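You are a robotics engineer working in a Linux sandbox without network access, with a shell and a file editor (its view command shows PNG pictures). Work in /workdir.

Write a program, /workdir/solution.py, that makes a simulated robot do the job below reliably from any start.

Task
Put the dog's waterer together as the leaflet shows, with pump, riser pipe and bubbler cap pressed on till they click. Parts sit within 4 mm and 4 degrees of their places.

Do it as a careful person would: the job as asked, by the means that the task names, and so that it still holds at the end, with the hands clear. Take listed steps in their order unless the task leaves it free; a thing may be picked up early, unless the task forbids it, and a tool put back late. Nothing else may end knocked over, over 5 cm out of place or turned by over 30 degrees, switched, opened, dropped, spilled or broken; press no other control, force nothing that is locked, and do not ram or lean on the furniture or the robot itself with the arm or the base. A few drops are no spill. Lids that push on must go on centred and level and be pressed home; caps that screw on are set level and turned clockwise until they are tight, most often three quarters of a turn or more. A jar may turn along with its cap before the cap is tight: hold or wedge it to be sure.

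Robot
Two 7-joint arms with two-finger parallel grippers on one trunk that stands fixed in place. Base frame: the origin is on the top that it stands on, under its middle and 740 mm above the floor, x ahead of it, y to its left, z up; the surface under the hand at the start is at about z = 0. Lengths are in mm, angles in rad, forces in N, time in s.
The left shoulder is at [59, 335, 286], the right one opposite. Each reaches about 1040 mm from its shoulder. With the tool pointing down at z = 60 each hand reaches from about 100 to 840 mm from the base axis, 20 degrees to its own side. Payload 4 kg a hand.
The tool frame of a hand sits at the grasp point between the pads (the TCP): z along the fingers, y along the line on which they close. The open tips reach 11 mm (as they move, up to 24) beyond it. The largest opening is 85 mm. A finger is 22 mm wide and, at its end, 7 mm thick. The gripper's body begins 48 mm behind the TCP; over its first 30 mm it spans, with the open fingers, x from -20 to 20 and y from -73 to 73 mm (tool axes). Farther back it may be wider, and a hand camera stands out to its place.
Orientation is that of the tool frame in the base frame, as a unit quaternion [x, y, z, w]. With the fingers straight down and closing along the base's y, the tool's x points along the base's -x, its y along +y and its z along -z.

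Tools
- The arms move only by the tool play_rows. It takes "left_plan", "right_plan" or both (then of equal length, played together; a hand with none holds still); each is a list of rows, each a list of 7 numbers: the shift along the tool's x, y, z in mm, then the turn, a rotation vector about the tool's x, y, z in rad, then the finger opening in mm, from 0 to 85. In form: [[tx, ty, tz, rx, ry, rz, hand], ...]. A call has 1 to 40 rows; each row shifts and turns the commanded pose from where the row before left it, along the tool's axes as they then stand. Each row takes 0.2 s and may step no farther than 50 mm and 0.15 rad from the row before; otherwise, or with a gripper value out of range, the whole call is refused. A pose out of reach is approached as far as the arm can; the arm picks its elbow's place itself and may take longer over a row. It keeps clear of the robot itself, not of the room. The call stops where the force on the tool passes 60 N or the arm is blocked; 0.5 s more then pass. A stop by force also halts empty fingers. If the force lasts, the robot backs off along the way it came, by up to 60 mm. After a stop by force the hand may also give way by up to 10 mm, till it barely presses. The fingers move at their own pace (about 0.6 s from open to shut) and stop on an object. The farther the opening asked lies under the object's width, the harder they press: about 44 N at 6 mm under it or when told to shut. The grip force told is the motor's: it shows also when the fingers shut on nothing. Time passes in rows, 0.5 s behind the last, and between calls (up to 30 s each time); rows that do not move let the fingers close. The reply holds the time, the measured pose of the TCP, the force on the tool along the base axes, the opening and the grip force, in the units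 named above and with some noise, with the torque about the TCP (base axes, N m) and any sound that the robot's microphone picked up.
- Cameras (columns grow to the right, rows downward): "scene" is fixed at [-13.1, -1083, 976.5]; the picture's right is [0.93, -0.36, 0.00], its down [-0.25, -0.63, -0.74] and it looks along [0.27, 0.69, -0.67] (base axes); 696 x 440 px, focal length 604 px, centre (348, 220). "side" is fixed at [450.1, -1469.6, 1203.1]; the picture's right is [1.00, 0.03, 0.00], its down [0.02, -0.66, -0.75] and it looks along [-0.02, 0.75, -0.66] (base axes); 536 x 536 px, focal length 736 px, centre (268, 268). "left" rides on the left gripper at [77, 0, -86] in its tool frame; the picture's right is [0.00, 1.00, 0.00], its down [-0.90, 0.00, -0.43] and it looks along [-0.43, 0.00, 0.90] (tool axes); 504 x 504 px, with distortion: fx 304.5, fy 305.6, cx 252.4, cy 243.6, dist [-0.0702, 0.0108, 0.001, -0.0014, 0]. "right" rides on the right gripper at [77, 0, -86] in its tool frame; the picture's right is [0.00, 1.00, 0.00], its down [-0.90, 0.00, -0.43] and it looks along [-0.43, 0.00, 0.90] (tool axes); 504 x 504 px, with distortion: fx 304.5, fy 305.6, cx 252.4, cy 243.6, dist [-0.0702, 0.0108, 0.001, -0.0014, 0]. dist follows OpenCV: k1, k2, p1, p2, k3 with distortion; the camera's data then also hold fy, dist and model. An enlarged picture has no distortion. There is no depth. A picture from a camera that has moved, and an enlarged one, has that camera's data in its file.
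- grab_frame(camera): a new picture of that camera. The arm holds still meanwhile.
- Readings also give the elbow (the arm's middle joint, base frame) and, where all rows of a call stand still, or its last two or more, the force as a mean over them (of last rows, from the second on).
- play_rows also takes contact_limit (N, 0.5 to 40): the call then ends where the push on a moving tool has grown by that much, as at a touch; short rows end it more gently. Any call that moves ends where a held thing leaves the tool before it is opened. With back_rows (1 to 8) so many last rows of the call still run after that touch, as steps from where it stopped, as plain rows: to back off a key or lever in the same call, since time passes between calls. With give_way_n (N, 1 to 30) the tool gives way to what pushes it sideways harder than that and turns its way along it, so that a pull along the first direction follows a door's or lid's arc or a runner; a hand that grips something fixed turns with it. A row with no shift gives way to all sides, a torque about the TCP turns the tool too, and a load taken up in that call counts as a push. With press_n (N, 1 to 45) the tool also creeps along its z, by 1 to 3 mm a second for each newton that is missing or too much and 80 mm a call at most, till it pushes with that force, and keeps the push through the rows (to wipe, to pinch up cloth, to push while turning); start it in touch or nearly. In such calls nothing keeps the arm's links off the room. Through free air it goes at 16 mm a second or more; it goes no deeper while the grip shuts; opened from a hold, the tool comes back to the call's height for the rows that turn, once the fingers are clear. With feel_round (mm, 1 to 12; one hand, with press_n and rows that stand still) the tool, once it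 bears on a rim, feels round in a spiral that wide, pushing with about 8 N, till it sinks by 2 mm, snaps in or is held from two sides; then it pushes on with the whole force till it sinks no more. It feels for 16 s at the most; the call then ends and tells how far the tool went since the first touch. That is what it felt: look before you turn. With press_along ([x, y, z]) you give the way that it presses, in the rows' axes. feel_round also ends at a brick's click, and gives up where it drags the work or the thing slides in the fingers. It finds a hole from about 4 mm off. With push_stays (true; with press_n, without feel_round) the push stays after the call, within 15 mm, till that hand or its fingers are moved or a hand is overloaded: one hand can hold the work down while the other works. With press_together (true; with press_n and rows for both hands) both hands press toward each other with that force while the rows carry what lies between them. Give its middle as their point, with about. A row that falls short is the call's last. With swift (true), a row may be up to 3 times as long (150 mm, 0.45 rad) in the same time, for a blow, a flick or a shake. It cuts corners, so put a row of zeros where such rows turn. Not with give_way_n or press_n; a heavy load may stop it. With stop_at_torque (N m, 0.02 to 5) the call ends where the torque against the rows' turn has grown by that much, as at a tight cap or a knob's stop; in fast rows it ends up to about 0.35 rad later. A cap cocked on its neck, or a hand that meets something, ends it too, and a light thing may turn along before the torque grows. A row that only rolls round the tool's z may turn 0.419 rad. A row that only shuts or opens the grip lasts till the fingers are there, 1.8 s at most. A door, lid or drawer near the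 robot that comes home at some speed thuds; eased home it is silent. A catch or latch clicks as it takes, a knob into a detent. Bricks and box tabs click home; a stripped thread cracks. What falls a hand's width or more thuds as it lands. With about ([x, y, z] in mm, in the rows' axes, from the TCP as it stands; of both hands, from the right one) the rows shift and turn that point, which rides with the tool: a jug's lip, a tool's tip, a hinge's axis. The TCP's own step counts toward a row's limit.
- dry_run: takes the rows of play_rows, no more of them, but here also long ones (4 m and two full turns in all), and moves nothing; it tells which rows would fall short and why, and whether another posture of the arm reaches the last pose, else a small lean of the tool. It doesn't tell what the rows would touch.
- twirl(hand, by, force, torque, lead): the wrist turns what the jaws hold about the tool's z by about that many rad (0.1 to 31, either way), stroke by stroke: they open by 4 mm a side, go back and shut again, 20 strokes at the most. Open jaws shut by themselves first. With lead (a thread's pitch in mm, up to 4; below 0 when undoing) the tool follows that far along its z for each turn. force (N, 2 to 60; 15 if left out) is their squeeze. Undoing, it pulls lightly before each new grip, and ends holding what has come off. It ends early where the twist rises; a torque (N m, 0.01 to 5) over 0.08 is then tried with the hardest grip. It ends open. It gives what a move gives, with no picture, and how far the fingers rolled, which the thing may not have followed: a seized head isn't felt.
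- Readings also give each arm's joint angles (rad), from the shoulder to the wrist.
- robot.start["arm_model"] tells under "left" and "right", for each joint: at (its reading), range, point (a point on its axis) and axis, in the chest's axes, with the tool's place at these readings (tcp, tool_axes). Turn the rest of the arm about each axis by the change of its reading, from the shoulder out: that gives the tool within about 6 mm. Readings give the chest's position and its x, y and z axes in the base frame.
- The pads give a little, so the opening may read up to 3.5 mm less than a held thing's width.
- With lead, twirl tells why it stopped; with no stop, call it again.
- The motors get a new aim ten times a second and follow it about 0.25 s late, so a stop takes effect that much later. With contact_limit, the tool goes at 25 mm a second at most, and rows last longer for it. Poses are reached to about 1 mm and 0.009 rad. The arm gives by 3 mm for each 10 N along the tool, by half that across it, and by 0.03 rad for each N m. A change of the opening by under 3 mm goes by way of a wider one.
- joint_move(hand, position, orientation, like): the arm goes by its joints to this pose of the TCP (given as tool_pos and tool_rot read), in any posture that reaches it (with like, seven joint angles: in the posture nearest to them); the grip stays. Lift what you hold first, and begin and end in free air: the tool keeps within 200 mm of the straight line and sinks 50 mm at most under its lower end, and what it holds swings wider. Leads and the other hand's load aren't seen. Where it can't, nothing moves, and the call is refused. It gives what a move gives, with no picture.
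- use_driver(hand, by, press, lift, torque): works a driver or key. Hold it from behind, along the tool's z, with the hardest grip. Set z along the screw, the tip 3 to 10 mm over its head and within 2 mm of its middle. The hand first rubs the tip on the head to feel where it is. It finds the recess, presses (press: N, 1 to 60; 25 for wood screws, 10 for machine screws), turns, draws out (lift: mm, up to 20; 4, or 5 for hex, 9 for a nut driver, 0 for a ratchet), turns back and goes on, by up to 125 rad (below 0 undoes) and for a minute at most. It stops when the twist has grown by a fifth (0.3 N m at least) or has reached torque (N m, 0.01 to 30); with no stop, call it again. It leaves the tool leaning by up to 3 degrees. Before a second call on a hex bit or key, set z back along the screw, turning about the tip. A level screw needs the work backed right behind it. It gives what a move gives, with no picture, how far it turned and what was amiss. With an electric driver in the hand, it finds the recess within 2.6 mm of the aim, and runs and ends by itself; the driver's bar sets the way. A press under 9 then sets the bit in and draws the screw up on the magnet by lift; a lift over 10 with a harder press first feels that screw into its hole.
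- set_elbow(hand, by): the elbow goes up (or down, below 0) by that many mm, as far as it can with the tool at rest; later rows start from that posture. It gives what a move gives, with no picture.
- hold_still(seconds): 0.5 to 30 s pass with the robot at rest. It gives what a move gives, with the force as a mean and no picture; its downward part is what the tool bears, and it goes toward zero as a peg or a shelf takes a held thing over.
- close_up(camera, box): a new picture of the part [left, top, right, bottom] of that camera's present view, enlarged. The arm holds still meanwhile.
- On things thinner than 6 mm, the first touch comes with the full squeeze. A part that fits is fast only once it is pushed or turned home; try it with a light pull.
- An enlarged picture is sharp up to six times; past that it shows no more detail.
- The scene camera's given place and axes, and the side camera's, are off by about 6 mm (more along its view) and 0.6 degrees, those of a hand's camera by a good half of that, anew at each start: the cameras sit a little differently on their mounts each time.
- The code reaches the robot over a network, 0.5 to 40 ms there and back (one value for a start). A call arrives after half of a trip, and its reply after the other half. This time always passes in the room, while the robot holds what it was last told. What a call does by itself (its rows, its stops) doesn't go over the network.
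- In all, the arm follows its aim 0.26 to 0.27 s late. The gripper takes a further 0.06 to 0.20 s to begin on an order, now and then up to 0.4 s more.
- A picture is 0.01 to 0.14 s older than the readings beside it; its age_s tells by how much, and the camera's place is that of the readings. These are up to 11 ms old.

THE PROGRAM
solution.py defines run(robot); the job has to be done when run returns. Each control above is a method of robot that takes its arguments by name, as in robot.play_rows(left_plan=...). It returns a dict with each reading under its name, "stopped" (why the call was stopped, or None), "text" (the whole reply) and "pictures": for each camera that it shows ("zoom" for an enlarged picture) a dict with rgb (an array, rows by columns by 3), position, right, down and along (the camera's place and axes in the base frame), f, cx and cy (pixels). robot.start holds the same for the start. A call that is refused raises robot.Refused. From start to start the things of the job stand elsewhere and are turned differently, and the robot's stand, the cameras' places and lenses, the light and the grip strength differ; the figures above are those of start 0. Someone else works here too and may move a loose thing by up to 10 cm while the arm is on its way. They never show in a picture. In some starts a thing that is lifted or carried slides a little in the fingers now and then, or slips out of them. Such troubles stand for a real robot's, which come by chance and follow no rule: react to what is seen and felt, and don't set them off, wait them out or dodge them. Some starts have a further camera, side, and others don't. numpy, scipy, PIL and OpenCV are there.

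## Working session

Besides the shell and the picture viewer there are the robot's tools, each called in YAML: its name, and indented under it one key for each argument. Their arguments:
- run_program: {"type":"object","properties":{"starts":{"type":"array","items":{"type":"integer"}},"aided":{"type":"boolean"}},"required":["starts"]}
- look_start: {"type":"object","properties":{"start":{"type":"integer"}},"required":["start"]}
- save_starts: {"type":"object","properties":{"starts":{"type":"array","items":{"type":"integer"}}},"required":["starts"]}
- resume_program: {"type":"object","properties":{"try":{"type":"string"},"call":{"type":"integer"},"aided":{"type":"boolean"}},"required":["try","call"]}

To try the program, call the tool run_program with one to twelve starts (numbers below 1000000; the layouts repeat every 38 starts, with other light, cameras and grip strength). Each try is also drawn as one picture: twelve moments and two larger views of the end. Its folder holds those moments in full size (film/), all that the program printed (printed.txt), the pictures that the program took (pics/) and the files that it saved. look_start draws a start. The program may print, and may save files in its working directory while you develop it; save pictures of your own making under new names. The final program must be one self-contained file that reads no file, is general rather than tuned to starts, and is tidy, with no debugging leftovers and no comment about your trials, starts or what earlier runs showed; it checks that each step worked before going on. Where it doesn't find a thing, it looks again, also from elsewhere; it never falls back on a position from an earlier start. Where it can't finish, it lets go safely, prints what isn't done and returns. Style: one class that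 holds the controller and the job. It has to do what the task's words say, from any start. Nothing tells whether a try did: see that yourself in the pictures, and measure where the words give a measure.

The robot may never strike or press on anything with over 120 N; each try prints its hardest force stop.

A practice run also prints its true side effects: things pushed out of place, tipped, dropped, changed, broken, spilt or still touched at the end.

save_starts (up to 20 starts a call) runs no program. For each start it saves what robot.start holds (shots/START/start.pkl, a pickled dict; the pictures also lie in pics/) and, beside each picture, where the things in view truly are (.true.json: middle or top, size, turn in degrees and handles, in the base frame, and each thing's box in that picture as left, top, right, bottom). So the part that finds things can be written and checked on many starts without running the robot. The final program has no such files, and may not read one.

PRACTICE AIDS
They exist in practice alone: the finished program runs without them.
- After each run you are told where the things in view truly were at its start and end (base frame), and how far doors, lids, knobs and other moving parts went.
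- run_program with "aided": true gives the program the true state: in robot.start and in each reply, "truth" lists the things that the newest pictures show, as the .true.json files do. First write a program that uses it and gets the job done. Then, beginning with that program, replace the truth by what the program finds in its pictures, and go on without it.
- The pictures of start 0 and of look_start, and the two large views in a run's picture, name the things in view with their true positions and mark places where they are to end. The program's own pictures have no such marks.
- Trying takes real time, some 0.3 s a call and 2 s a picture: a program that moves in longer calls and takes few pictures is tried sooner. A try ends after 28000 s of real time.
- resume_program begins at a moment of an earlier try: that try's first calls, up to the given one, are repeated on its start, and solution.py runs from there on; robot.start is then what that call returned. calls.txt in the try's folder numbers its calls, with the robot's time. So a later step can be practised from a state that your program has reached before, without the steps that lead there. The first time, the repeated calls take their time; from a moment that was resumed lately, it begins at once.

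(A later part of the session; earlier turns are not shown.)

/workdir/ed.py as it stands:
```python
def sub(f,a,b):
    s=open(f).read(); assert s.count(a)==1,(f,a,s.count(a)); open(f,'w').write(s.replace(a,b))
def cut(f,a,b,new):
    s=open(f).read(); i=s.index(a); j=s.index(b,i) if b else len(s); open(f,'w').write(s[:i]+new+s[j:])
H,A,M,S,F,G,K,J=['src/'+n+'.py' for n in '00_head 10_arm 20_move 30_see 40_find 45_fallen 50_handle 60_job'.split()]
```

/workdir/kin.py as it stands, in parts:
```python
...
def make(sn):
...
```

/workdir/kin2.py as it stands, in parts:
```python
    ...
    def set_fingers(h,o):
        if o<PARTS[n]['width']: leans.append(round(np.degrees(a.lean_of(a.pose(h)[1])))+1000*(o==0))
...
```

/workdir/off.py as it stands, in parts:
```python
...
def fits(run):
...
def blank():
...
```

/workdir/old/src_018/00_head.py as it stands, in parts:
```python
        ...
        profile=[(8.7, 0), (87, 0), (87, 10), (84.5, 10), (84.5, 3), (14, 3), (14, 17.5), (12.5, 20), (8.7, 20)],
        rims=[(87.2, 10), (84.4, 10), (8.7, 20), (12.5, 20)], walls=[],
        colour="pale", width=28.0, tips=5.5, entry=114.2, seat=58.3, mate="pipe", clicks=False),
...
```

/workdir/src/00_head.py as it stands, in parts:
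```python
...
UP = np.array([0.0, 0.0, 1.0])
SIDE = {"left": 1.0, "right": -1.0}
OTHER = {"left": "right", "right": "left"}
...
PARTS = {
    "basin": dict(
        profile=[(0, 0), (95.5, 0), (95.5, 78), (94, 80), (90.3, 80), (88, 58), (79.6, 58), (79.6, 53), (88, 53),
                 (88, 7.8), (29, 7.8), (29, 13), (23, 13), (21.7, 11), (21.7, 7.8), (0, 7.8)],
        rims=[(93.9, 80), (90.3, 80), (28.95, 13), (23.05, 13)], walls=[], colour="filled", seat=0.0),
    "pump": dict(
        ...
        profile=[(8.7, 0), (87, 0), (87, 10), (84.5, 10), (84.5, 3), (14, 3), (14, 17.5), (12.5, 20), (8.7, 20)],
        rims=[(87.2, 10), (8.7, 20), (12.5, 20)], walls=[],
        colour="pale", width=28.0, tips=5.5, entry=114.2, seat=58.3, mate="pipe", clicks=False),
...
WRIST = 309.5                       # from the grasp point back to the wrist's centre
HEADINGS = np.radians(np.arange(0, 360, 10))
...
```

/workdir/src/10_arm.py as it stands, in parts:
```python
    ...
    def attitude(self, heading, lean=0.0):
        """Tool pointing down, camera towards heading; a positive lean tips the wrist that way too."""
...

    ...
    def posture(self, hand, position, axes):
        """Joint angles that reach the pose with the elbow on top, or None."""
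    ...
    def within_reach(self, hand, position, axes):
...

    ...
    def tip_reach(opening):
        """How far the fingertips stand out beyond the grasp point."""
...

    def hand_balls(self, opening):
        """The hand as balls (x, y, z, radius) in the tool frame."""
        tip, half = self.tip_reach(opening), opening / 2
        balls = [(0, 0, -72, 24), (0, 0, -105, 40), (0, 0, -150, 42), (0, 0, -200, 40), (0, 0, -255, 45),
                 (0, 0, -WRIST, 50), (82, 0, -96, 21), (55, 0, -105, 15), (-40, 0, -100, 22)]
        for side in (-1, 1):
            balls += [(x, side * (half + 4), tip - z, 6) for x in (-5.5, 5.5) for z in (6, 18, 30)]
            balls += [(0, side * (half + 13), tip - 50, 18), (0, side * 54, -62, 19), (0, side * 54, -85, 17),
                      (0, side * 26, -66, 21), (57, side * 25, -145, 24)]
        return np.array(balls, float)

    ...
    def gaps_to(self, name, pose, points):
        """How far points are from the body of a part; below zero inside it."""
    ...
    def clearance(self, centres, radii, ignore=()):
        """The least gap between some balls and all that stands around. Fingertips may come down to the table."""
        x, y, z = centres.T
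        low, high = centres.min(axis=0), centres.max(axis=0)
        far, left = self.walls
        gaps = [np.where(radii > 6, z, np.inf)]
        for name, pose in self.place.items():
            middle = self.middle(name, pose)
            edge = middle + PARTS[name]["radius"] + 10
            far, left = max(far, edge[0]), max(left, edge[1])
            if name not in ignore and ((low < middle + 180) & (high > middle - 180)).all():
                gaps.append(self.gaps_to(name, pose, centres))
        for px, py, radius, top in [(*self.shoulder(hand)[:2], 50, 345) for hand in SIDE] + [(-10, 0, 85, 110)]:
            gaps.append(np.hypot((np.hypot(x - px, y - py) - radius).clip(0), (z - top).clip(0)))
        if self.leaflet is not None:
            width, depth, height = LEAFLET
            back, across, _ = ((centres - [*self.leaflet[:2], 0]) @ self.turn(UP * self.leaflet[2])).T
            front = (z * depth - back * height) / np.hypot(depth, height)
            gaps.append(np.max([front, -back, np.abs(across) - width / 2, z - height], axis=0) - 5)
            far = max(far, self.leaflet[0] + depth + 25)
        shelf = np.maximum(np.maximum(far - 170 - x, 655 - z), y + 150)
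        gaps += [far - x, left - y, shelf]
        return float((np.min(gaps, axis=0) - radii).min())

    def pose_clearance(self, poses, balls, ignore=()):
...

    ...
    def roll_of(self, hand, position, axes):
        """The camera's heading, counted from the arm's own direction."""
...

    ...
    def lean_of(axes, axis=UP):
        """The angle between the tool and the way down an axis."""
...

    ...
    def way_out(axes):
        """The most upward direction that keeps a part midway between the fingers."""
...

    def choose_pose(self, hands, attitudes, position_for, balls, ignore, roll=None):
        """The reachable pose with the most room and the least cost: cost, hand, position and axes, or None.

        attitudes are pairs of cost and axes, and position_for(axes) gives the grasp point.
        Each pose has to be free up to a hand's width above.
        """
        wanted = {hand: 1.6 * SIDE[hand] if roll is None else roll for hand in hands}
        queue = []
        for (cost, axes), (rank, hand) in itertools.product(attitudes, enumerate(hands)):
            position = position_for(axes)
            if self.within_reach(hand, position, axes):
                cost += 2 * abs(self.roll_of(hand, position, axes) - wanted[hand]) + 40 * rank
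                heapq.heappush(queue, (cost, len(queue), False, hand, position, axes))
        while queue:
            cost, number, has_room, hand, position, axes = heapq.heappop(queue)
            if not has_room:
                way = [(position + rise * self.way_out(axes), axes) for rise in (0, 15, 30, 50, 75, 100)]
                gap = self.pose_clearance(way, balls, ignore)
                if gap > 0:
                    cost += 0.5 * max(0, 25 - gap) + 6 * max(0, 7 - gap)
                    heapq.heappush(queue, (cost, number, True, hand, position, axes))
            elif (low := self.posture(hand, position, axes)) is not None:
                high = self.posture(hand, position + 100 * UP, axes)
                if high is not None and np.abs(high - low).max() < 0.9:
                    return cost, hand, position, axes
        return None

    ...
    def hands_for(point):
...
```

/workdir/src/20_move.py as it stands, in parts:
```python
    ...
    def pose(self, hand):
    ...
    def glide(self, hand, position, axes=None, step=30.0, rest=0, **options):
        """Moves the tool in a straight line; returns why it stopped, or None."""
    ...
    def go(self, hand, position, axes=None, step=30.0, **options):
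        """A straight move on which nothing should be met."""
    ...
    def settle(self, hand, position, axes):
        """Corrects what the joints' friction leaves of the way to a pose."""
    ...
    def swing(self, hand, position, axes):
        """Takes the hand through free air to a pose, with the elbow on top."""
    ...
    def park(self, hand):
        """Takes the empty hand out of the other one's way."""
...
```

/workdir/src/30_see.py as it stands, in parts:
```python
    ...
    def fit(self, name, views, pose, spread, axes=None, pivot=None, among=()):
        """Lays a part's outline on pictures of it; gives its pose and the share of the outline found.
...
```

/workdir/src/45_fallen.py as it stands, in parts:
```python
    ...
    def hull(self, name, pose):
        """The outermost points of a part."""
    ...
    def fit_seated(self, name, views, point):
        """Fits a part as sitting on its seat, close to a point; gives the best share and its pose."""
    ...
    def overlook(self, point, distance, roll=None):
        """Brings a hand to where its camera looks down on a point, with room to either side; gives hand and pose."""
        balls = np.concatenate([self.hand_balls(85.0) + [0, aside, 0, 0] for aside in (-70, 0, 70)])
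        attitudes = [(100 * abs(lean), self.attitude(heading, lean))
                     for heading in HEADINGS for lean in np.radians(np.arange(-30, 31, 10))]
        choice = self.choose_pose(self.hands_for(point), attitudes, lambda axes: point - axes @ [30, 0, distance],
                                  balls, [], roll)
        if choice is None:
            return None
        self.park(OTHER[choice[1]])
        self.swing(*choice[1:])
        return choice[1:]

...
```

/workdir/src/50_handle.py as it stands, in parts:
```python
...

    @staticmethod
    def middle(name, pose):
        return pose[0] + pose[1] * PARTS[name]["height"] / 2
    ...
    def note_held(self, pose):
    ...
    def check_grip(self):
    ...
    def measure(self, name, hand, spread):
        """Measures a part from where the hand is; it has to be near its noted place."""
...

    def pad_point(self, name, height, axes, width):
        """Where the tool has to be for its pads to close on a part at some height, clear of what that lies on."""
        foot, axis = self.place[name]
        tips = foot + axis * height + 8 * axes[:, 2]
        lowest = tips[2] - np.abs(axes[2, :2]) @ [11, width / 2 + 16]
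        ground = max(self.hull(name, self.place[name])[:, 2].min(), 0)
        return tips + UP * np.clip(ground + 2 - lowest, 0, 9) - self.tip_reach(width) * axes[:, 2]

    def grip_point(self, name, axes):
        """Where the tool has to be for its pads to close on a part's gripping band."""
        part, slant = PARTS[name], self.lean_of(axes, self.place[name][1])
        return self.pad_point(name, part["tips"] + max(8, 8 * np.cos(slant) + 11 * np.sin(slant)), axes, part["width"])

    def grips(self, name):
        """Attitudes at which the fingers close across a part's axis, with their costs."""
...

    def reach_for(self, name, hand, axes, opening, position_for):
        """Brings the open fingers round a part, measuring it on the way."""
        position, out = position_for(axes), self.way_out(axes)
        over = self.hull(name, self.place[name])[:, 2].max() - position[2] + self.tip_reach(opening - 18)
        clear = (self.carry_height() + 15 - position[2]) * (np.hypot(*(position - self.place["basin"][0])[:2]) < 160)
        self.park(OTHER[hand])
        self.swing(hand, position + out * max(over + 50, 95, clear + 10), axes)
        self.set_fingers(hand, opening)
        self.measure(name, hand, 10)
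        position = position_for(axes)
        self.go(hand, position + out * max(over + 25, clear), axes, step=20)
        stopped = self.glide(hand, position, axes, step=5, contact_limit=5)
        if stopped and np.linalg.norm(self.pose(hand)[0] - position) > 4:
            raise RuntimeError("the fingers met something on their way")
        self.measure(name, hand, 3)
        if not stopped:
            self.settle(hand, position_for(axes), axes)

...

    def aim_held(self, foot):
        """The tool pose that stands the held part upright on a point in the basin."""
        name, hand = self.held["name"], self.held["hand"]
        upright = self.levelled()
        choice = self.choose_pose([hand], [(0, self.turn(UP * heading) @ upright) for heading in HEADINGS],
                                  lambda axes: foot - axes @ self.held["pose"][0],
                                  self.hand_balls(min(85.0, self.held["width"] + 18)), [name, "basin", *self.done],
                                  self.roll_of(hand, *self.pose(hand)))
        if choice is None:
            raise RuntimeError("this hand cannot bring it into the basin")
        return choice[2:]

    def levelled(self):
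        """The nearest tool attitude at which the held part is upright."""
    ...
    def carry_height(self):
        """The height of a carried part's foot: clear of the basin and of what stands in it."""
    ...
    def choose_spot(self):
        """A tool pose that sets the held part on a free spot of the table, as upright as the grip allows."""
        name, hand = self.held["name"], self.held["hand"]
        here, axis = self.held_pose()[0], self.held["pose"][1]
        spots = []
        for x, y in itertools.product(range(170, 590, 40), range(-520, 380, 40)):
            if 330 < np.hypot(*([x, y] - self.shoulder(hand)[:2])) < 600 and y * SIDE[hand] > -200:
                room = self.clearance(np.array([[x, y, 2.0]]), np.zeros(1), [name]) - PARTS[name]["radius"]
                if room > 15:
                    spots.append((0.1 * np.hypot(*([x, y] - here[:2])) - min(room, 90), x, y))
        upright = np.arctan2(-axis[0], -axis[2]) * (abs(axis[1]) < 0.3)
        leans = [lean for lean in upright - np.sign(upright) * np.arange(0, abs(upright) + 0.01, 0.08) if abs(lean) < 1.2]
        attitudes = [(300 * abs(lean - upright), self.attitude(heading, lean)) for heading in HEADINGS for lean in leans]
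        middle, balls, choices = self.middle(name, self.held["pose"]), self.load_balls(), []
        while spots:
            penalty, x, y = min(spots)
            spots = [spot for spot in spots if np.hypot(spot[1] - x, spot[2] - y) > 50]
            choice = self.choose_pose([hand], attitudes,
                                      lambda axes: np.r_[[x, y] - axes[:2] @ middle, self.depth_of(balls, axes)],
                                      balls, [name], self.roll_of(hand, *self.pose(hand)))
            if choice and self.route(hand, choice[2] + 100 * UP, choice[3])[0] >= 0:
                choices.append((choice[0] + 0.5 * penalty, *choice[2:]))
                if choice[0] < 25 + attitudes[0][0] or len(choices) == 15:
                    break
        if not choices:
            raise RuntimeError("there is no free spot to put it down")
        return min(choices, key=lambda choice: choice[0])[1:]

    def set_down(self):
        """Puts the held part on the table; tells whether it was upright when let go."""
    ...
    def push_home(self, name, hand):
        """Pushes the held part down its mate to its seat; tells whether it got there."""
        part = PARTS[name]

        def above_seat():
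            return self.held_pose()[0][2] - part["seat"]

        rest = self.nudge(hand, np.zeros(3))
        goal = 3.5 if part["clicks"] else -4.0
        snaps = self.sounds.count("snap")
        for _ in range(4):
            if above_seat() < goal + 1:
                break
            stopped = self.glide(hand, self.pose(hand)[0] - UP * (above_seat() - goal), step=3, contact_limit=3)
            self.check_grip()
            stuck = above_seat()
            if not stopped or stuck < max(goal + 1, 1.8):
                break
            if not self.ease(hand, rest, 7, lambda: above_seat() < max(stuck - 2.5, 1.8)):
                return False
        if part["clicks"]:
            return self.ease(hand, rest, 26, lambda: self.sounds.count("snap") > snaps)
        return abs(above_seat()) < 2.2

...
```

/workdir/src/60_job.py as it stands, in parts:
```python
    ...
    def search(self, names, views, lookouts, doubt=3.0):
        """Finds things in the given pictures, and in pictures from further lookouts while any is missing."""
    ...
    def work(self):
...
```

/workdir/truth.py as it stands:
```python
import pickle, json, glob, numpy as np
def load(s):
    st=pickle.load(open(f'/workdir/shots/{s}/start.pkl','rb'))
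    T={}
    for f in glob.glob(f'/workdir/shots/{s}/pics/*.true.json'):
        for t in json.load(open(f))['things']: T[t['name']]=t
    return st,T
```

```bash
cd /workdir && export OMP_NUM_THREADS=1 OPENBLAS_NUM_THREADS=1 && python - <<'EOF'
from ed import *
sub(H,'rims=[(87.2, 10), (8.7, 20), (12.5, 20)]','rims=[(87.2, 10), (84.4, 10), (8.7, 20), (12.5, 20)]')
sub(K,'return abs(above_seat()) < 2.2','return above_seat() < 2.2')
cut(K,'    def pad_point(self','    def grip_point(self','''    def pad_point(self, name, height, axes, width):
        """Where the tool has to be for its pads to close on a part at some height; None if the ground is in the way."""
        (foot, axis), out = self.place[name], self.way_out(axes)
        tips = foot + axis * height + 8 * axes[:, 2]
        ground = max(self.hull(name, self.place[name])[:, 2].min(), 0)
        rise = max(ground + 2 - tips[2] + np.abs(axes[2, :2]) @ [11, width / 2 + 16], 0) / out[2]
        if rise > 9 or rise * -out @ axes[:, 2] > 6:
            return None
        return tips + rise * out - self.tip_reach(width) * axes[:, 2]

''')
cut(A,'    def choose_pose(self','    @staticmethod\n    def hands_for','''    def best_way(self, position, axes, balls, ignore, slanted):
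        """The least gap on the better way up from a pose, and its direction; if slanted, it may follow the tool."""
        ways = [(0, self.way_out(axes))] + [(3, -axes[:, 2])] * bool(slanted and -0.97 < axes[2, 2] < -0.7)
        gaps = [self.pose_clearance([(position + length * way, axes) for length in (0, 8, 18, 30, 45, 60, 80, 100)],
                                    balls, ignore) for _, way in ways]
        best = int(np.argmax([min(gap, 8) - penalty * (gaps[0] > 0) for gap, (penalty, _) in zip(gaps, ways)]))
        return gaps[best], ways[best][1]

    def choose_pose(self, hands, attitudes, position_for, balls, ignore, roll=None, slanted=False):
        """The reachable pose with the most room and the least cost, or None.

        attitudes are pairs of cost and axes, and position_for(axes) gives the grasp point or None.
        The result holds cost, hand, position, axes and the direction in which the pose is free to be left.
        """
        wanted = {hand: 1.6 * SIDE[hand] if roll is None else roll for hand in hands}
        queue = []
        for cost, axes in attitudes:
            position = position_for(axes)
            for rank, hand in enumerate(hands):
                if position is not None and self.within_reach(hand, position, axes):
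                    total = cost + 2 * abs(self.roll_of(hand, position, axes) - wanted[hand]) + 40 * rank
                    heapq.heappush(queue, (total, len(queue), hand, position, axes, None))
        while queue:
            cost, number, hand, position, axes, way = heapq.heappop(queue)
            if way is None:
                gap, way = self.best_way(position, axes, balls, ignore, slanted)
                if gap > 0:
                    cost += 0.5 * max(0, 25 - gap) + 6 * max(0, 7 - gap)
                    heapq.heappush(queue, (cost, number, hand, position, axes, way))
            elif (low := self.posture(hand, position, axes)) is not None:
                high = self.posture(hand, position + 100 * way, axes)
                if high is not None and np.abs(high - low).max() < 0.9:
                    return cost, hand, position, axes, way
        return None

''')
sub(A,'(0, 0, -255, 45),\n                 (0, 0, -WRIST, 50)','(0, 0, -255, 48),\n                 (0, 0, -WRIST, 62)')
sub(A,'z - height], axis=0) - 5)','z - height], axis=0) - 9)')
sub(G,'''        self.park(OTHER[choice[1]])
        self.swing(*choice[1:])
        return choice[1:]''','''        self.park(OTHER[choice[1]])
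        self.swing(*choice[1:4])
        return choice[1:4]''')
sub(K,'''        return choice[2:]

    def levelled''','''        return choice[2:4]

    def levelled''')
sub(K,'0.5 * penalty, *choice[2:]))','0.5 * penalty, *choice[2:4]))')
cut(K,'    def reach_for(self','    def aim_held(','''    def reach_for(self, name, choice, opening, position_for):
        """Brings the open fingers round a part, measuring it on the way."""
        _, hand, position, axes, way = choice
        over = self.hull(name, self.place[name])[:, 2].max() - position[2] + self.tip_reach(opening - 18)
        clear = (self.carry_height() + 15 - position[2]) * (np.hypot(*(position - self.place["basin"][0])[:2]) < 160)
        self.park(OTHER[hand])
        self.swing(hand, position + way / way[2] * max(over + 50, 95, clear + 10), axes)
        self.set_fingers(hand, opening)
        self.measure(name, hand, 10)
        position = position_for(axes)
        self.go(hand, position + way / way[2] * max(over + 25, clear), axes, step=20)
        stopped = self.glide(hand, position, axes, step=5, contact_limit=5)
        try:
            if stopped and np.linalg.norm(self.pose(hand)[0] - position) > 4:
                raise RuntimeError("the fingers met something on their way")
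            self.measure(name, hand, 3)
        except RuntimeError:
            self.glide(hand, self.pose(hand)[0] + 70 * way, step=12)
            raise
        if not stopped:
            self.settle(hand, position_for(axes), axes)

    def take(self, name, hand, opening):
        """Closes the fingers on a part, which draws it to the middle between them."""
        self.held = dict(name=name, hand=hand, width=PARTS[name]["width"])
        self.note_held(self.place[name])
        self.held["pose"][0][1] -= self.middle(name, self.held["pose"])[1]
        self.set_fingers(hand, opening)

    def pick(self, name):
        """Grips a part across its axis, as nearly from its top as there is room for; False if there is none."""
        width, position_for = PARTS[name]["width"], functools.partial(self.grip_point, name)
        for opening in (width + 18, width + 9):
            choice = self.choose_pose(self.hands_for(self.place[name][0]), self.grips(name), position_for,
                                      self.hand_balls(opening), [name], slanted=True)
            if choice:
                self.reach_for(name, choice, opening, position_for)
                self.take(name, choice[1], width - 10)
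                self.check_grip()
                return True
        return False

    def pull_clear(self, name):
        """Grips a part that is hemmed in whichever way round it can be got at, and puts it where there is room."""
        foot, axis = self.place[name]
        attitudes = [self.attitude(heading, lean) for heading in HEADINGS for lean in np.radians(np.arange(-40, 41, 5))]
        options = []
        for opening, share in itertools.product((85.0, 74.0, 63.0, 52.0, 41.0, 28.0), (0.5, 0.97)):
            position_for = functools.partial(self.pad_point, name, share * PARTS[name]["height"], width=opening - 15)
            balls, snug = self.hand_balls(opening), []
            for axes in attitudes:
                if (position := position_for(axes)) is not None:
                    gaps = self.gaps_to(name, (foot, axis), position + balls[:, :3] @ axes.T) - balls[:, 3]
                    if all(2 < gaps[side * balls[:, 1] > 0].min() < 12 for side in (-1, 1)):
                        skew = np.sin(2 * np.arccos(min(abs(axes[:, 1] @ axis), 1)))
                        snug.append((60 * self.lean_of(axes) + 40 * skew + 60 * (share - 0.5), axes))
            choice = self.choose_pose(self.hands_for(foot), snug, position_for,
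                                      np.r_[balls, self.hand_balls(opening - 18)], [name], slanted=True)
            if choice:
                options.append((choice, opening, position_for))
        if not options:
            raise RuntimeError("no hand has room to grip it")
        choice, opening, position_for = min(options, key=lambda option: option[0][0])
        self.reach_for(name, choice, opening, position_for)
        self.take(name, choice[1], 0.0)
        self.held["width"] = max(self.state[choice[1] + "_opening"], 8.0)
        self.check_grip()
        self.set_down()

''')
EOF
(time python kin2.py basin 0 42 | grep -v "^True.*worst (-\?[0-2]\.\|^True.*worst ([0-9]") 2>&1 | grep -v "^$\|user\|sys"
```

```text
False 1 pipe [246.0, -24.0] r47 [94.5, 94.0] leans [] worst (99, '') [] The pipe: no hand has room to grip it. 13s
False 3 pipe [383.0, 1.0] r51 [94.5, 94.0] leans [] worst (99, '') [] The pipe: no hand has room to grip it. 14s
False 8 pipe [246.0, 37.0] r61 [94.5, 94.0] leans [] worst (99, '') [] The pipe: no hand has room to grip it. 12s
False 10 pipe [316.0, -107.0] r57 [94.5, 94.0] leans [] worst (99, '') [] The pipe: no hand has room to grip it. 12s
False 15 pipe [344.0, 31.0] r62 [94.5, 94.0] leans [] worst (99, '') [] The pipe: no hand has room to grip it. 12s
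False 24 pipe [378.0, 42.0] r53 [94.5, 94.0] leans [] worst (99, '') [] The pipe: no hand has room to grip it. 13s
False 35 pump [368.0, -95.0] r58 [90, 90] leans [] worst (99, '') [] The pump: no hand has room to grip it. 14s
35 42
real	4m3.969s
```

```bash
cd /workdir && export OMP_NUM_THREADS=1 OPENBLAS_NUM_THREADS=1 && (python kin.py $(seq 0 18) & python kin.py $(seq 19 37); wait) 2>&1 | cut -c1-200;  (python kin2.py table 0 56 | grep -v "^True.*worst (-\?[0-2]\.\|^True.*worst ([0-9]") 2>&1
```

```text
20 7 (15.8, 'rows', 'cap', 'right', [366.0, -159.0, 158.0]) ['ring'] [] [] 21 13
27 7 (-22.7, 'rows', '', 'right', [410.0, -559.0, 285.0]) [] [] [] 20 12
1 7 (-10.8, 'rows', '', 'right', [410.0, -520.0, 285.0]) [] [] [] 19 12
2 7 (10.0, 'rows', 'filter', 'left', [526.0, 435.0, 162.0]) ['pump'] [] [] 21 14
9 7 (15.8, 'rows', 'cap', 'right', [257.0, -124.0, 158.0]) ['pump'] [] [] 21 14
13 7 (10.0, 'rows', 'filter', 'left', [408.0, 357.0, 162.0]) ['ring'] [] [] 21 14
16 7 (-1.9, 'swing', '', 'right', [378.0, -338.0, 295.0]) [] [] [] 22 13
56 56
```

```bash
cd /workdir && export OMP_NUM_THREADS=1 OPENBLAS_NUM_THREADS=1 && python - <<'EOF'
from ed import *
sub(K,'''        attitudes = [self.attitude(heading, lean) for heading in HEADINGS for lean in np.radians(np.arange(-40, 41, 5))]
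        options = []''','''        attitudes = [self.attitude(heading, lean) for heading in HEADINGS + np.arctan2(axis[1], axis[0])
                     for lean in np.radians(np.arange(-40, 41, 5))]
        options = []''')
sub(K,'if all(2 < gaps[side','if all(0.5 < gaps[side')
EOF
cat > t17.py <<'EOF'
from kin import *
import io,contextlib
for sn in (2,9,13,20):
    a,k,tr=make(sn); tk=a.take
    def take(n,h,o):
        tk(n,h,o); l=np.degrees(a.lean_of(a.pose(h)[1]))
        if l>5: print(sn,n,h,round(l),tr[n],file=sys.stderr)
    a.take=take
    with contextlib.redirect_stdout(io.StringIO()): a.work()
a.place={'basin':(np.array([300.,0,0]),UP)}; a.leaflet=None
for n in ('pump','ring','pipe','tray','filter','dish','cap'):
    out=[]
    for l in (-32,-28,-24,-20,-16,0,16,20,24,28,32):
        R=a.attitude(1.5,np.radians(l)); a.place[n]=(np.array([300,0,PARTS[n]['seat']]),UP); p=a.grip_point(n,R)
        out.append(None if p is None else round(a.pose_clearance([(p,R)],a.hand_balls(PARTS[n]['width']+18),[n,'pipe','pump'])))
    print(n,out)
EOF
python t17.py; (python kin2.py basin 0 42 | grep -v "^True.*worst (-\?[0-2]\.\|^True.*worst ([0-9]") 2>&1
```

```text
pump [6, 12, 13, 13, 13, 11, 13, 13, 11, 10, 10]
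ring [2, 9, 12, 13, 14, 14, 12, 9, 8, 8, 8]
pipe [46, 46, 46, 46, 45, 44, 45, 46, 46, 46, 46]
tray [30, 30, 30, 30, 30, 29, 30, 30, 30, 30, 30]
filter [14, 14, 14, 14, 14, 12, 14, 14, 14, 14, 14]
dish [11, 11, 11, 11, 11, 10, 11, 11, 11, 11, 11]
cap [23, 23, 23, 23, 23, 22, 23, 23, 23, 23, 23]
False 8 pipe [246.0, 37.0] r61 [94.5, 94.0] leans [] worst (99, '') [] The pipe: no hand has room to grip it. 14s
False 10 pipe [316.0, -107.0] r57 [94.5, 94.0] leans [] worst (99, '') [] The pipe: no hand has room to grip it. 16s
False 15 pipe [344.0, 31.0] r62 [94.5, 94.0] leans [] worst (99, '') [] The pipe: no hand has room to grip it. 17s
False 24 pipe [378.0, 42.0] r53 [94.5, 94.0] leans [] worst (99, '') [] The pipe: no hand has room to grip it. 15s
38 422 pump right 20 [ 172. -407.    0.]
2 tray left 8 [251. 223.   0.]
9 pump right 24 [  43. -446.    0.]
13 ring right 32 [  60. -428.    0.]
13 tray left 8 [200. 178.   0.]
13 dish right 8 [ 266. -309.    0.]
20 ring right 28 [  91. -444.    0.]
20 filter left 12 [249. 291.   0.]
```

```bash
cd /workdir && export OMP_NUM_THREADS=1 OPENBLAS_NUM_THREADS=1 && cat > t18.py <<'EOF'
from off import *
import re,sys
from multiprocessing import Pool
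def one(run):
    cv2.setNumThreads(1); a=blank(); out=[]; L=[l for l in open(f'runs/{run}/log.txt') if 'fit#' in l]; prev=None
    for i,(l,f) in enumerate(zip(L,fits(run))):
        m=re.search(r'true (\[.*?\])',l)
        if f['name'] not in sys.argv[1].split(',') or not m: continue
        t=np.array(eval(m[1])); a.mount=f['mount']; n=f['name']; sp=f['spread']
        if len(f['views'])==2 and sp[0]==2 and prev!=i-1: p,q=a.fit(n,f['views'],f['pose'],sp,*f['k'],**f['kw']); kind='held'
        elif sp[2]>0 and len(f['views'])==1 and prev!=i-1:
            a.place=dict(f['kw']['among']); a.done=[k for k in a.place if k!='basin']; q,p=a.fit_seated(n,f['views'],f['pose'][0]); kind='seat'
        else: continue
        prev=i; out.append((kind,n,run,i,round(q,2),round(float(np.linalg.norm(a.middle(n,p)-t)),1)))
    return out
if __name__=='__main__':
    with Pool() as P: R=sum(P.map(one,[r[5:] for p in sys.argv[2:] for r in glob.glob(f'runs/{p}_*')],1),[])
    for k in sorted({r[:2] for r in R}):
        v=[r for r in R if r[:2]==k]; print(k,len(v),'q',sorted(r[4] for r in v)[:5],'err',[(r[5],r[2][:11],r[3]) for r in sorted(v,key=lambda r:-r[5])[:3]])
EOF
python t18.py tray,dish 020 021 022
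```

```text
('held', 'dish') 20 q [0.68, 0.75, 0.81, 0.83, 0.84] err [(1.3, '020_start5', 30), (1.1, '020_start8', 39), (1.0, '020_start14', 32)]
('held', 'tray') 24 q [0.75, 0.78, 0.79, 0.8, 0.81] err [(1.1, '020_start5', 18), (1.1, '021_start24', 35), (1.1, '022_start36', 31)]
('seat', 'dish') 19 q [0.78, 0.8, 0.81, 0.83, 0.85] err [(1.2, '020_start14', 34), (1.0, '022_start37', 58), (0.9, '020_start23', 34)]
('seat', 'tray') 20 q [0.61, 0.61, 0.69, 0.72, 0.72] err [(1.4, '022_start28', 21), (1.2, '020_start5', 20), (1.1, '021_start24', 37)]
```

```bash
cd /workdir && ls && wc -l src/*.py && cat build.sh && cat devlog.py dev_d.py
```

```text
__pycache__
b_init.pkl
b_out.pkl
build.sh
bundle.py
col.pkl
dev_a.py
dev_b.py
dev_c.py
dev_collect.py
dev_d.py
dev_e.py
devlog.py
ed.py
fitshape.py
gapat.py
geo.py
kin.py
kin2.py
lg.sh
lib.py
mont.py
off.py
old
pics
probe1.py
probe2.py
probe3.py
probe4.py
runs
shots
solution.py
src
st1.py
start0
summ.py
summ.txt
t1.py
t10.py
t11.py
t12.py
t13.py
t14.py
t15.py
t16.py
t17.py
t18.py
t2.py
t3.py
t4.py
t5.py
t6.py
t7.py
t8.py
t9.py
truth.py
v
v1.py
   92 src/00_head.py
  201 src/10_arm.py
  137 src/20_move.py
  259 src/30_see.py
  151 src/40_find.py
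  155 src/45_fallen.py
  400 src/50_handle.py
  138 src/60_job.py
 1533 total
#!/bin/bash
cd /workdir; if [ "$1" = final ]; then cat src/*.py > solution.py; else (cat src/*.py devlog.py; sed "s/^INJECT=0/INJECT=${1:-0}/" dev_d.py) > solution.py; fi; python -m py_compile solution.py && echo built

import time, pickle
NAMES={'waterer basin':'basin','waterer pump':'pump','riser pipe':'pipe','foam ring':'ring','filter tray':'tray','carbon filter':'filter','drinking dish':'dish','bubbler cap':'cap'}
np.set_printoptions(precision=2,suppress=True,linewidth=200)
class Log:
    def __init__(s,robot): s.r=robot; s.start=robot.start; s.Refused=robot.Refused; s.n=0; s.f=open('log.txt','w'); s.full=open('full.txt','w'); s.truth={}
    def say(s,*x): print(*x,file=s.f,flush=True)
    def __getattr__(s,k):
        def call(**kw):
            s.n+=1
            try: r=getattr(s.r,k)(**kw)
            except s.Refused as e: s.say(s.n,k,'REFUSED',e); raise
            h=kw.get('hand') or kw.get('camera') or ('left' if 'left_plan' in kw else 'right')
            print(s.n,k,r['text'],file=s.full,flush=True)
            for t in r.get('truth') or []: s.truth[NAMES.get(t['name'],'leaflet')]=t
            o={a:b for a,b in kw.items() if a not in('hand','camera','position','orientation','like','left_plan','right_plan','box')}
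            rows=np.array(kw.get(h+'_plan',[[0]*7]))
            if h+'_tool_pos' in r and k!='grab_frame':
                extra=[(a,str(b)[:130].replace('the force on the tool changed by as much as was asked','TOUCH')[:40 if 'changed by' in str(b) else 130]) for a,b in r.items() if not a.startswith(('left','right','chest','stopped in')) and a not in('text','pictures','time_s','truth') and b]
                if len(rows)>1 or k!='play_rows' or rows[:,:6].any() or extra: s.say(s.n,k[:5],h[0],len(rows),o or '','t',r['time_s'],r[h+'_tool_pos'],'F',r.get(h+'_mean force') or r[h+'_wrist_force'],'op',r[h+'_opening'],r[h+'_grip_force'],'ez',round(r[h+'_elbow'][2]),extra or '')
            return r
        return call
def instrument(a,log,keep=True):
    fit=a.fit; log.fits=[]
    def f(name,views,pose,spread,*k,**kw):
        p,q=fit(name,views,pose,spread,*k,**kw)
        if not getattr(a,'quiet',0):
            t=log.truth.get(name); tr=''
            if t: tr='true %s tilt %s'%(t['centre'],t['tilt'])
            log.say('    fit#%d'%len(log.fits),name,views[0]['hand'],'mid',p[0]+p[1]*PARTS[name]['height']/2,'moved',p[0]-pose[0],'tilt',round(np.degrees(np.arccos(min(1,p[1][2]))),1),'q',round(q,2),tr)
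            log.fits.append(dict(name=name,views=[dict({k:v for k,v in w.items() if isinstance(k,str) and k!='rgb'},png=cv2.imencode('.png',w['rgb'])[1] if keep else None) for w in views],pose=pose,spread=spread,k=k,kw=kw,result=p,mount={h:m.copy() for h,m in a.mount.items()}))
        return p,q
    a.fit=f
    sm=a.solve_mount
    def g(*k):
        a.quiet=1; q=sm(*k); a.quiet=0; log.say('    mount',k[0],a.mount[k[0]]*[1,1,1,1e3,1e3,1e3],'q',round(q,2),a.place['basin'][0]); return q
    a.solve_mount=g
def from_truth(a,start):
    for t in start['truth']:
        if t['name'] in NAMES: a.place[NAMES[t['name']]]=(np.array([*t['centre'][:2],0.]),UP)
        else:
            th=np.radians(t['yaw']+90); a.leaflet=np.array([t['centre'][0]-96.5*np.cos(th),t['centre'][1]-96.5*np.sin(th),th])

import builtins
INJECT=0
def run(robot):
    log=Log(robot); a=Assembler(log); instrument(a,log); shots=[]
    rng=np.random.default_rng(int(abs(robot.start['left_tool_pos'][0]*1000+robot.start['right_tool_pos'][1]*77))+int(np.asarray(robot.start['pictures']['scene']['rgb']).sum()))
    def say(*x,**k):
        if 'file' in k: return builtins.print(*x,**k)
        log.say('PRINT',*x); builtins.print(' '.join(map(str,x)).replace('hand was stopped: stopped in row','')[:80])
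    globals()['print']=say
    cm=a.colour_map
    def colour_map(v):
        if 'tag' not in v:
            v['tag']=(['L1','R2','R1']+['more']*999)[len(shots)]
            shots.append(dict({k:w for k,w in v.items() if k!='rgb' and isinstance(k,str)},png=cv2.imencode('.png',v['rgb'])[1],truth=dict(log.truth),mount={h:m.copy() for h,m in a.mount.items()},done=list(a.done),place=dict(a.place),leaflet=a.leaflet)); log.say('    shot',len(shots)-1)
        return cm(v)
    a.colour_map=colour_map
    fd=a.find
    def find(n,*k):
        a.quiet=1; p=fd(n,*k); a.quiet=0; t=log.truth.get(n,{}); log.say('    find',n,p and (a.middle(n,p),p[1]),'true',t.get('centre'),t.get('tilt')); return p
    a.find=find
    idf=a.identify
    def identify(n,views,guesses):
        a.quiet=1; q,p=idf(n,views,guesses); a.quiet=0; log.say('    identify',n,round(q,2),p and (a.middle(n,p),p[1])); return q,p
    a.identify=identify
    rc=a.recover
    def recover(n):
        t=None; n0=log.n
        if 'truth' in robot.start: log.grab_frame(camera='scene'); t=log.truth[n]; log.say('RECOVER',n,t['centre'],t['tilt'])
        try: rc(n)
        finally:
            p=a.place.get(n); say(' ',n,'found',p and (a.middle(n,p).round().astype(int).tolist(),round(np.degrees(np.arccos(min(1,p[1][2]))))),'true',t and ([int(v) for v in t['centre']],t['tilt']),'calls',n0,log.n)
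    a.recover=recover
    ins=a.install
    def install(n): log.say('=====',n); ins(n)
    a.install=install
    play=a.play; plan={n:int(rng.random()<INJECT*(1 if PARTS[n]['radius']<50 else .5)) for n in ORDER}; carry=a.carry
    def carry_(position,axes):
        n=a.held['name']
        if not plan[n]: return carry(position,axes)
        plan[n]-=1; phase=[1]
        def drop(hand,rows,**o):
            if len(rows)<4 or len(rows)>36: return play(hand,rows,**o)
            if phase[0]: phase[0]-=1; return play(hand,rows,**o)
            rows=[list(map(float,r)) for r in rows]; f=rng.uniform(0.55,1); i=int(f*(len(rows)-1))
            R_=[r+[a.opening[hand]] for r in rows[:i]]+[r+[min(85,a.held['width']+20)] for r in (rows[i:]+[[0.]*6]*4)[:4]]
            tw=rng.normal(0,.035,2)*(1 if PARTS[n]['radius']<50 else .3)
            for r in R_[-6:]:
                if np.linalg.norm(r[3:6])<.09: r[3]+=float(np.clip(tw[0],-.04,.04)); r[4]+=float(np.clip(tw[1],-.04,.04))
            a.command('play_rows',**{hand+'_plan':R_[:40]}); play(hand,[np.zeros(6)]*3); raise RuntimeError('INJECTED %.2f'%f)
        a.play=drop
        try: carry(position,axes)
        finally: a.play=play
    a.carry=carry_
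    try: a.work(); say(' '.join(s[:2] for s in a.sounds),'calls',log.n)
    finally: pickle.dump(log.fits,open('fits.pkl','wb')); pickle.dump(shots,open('shots.pkl','wb'))
```

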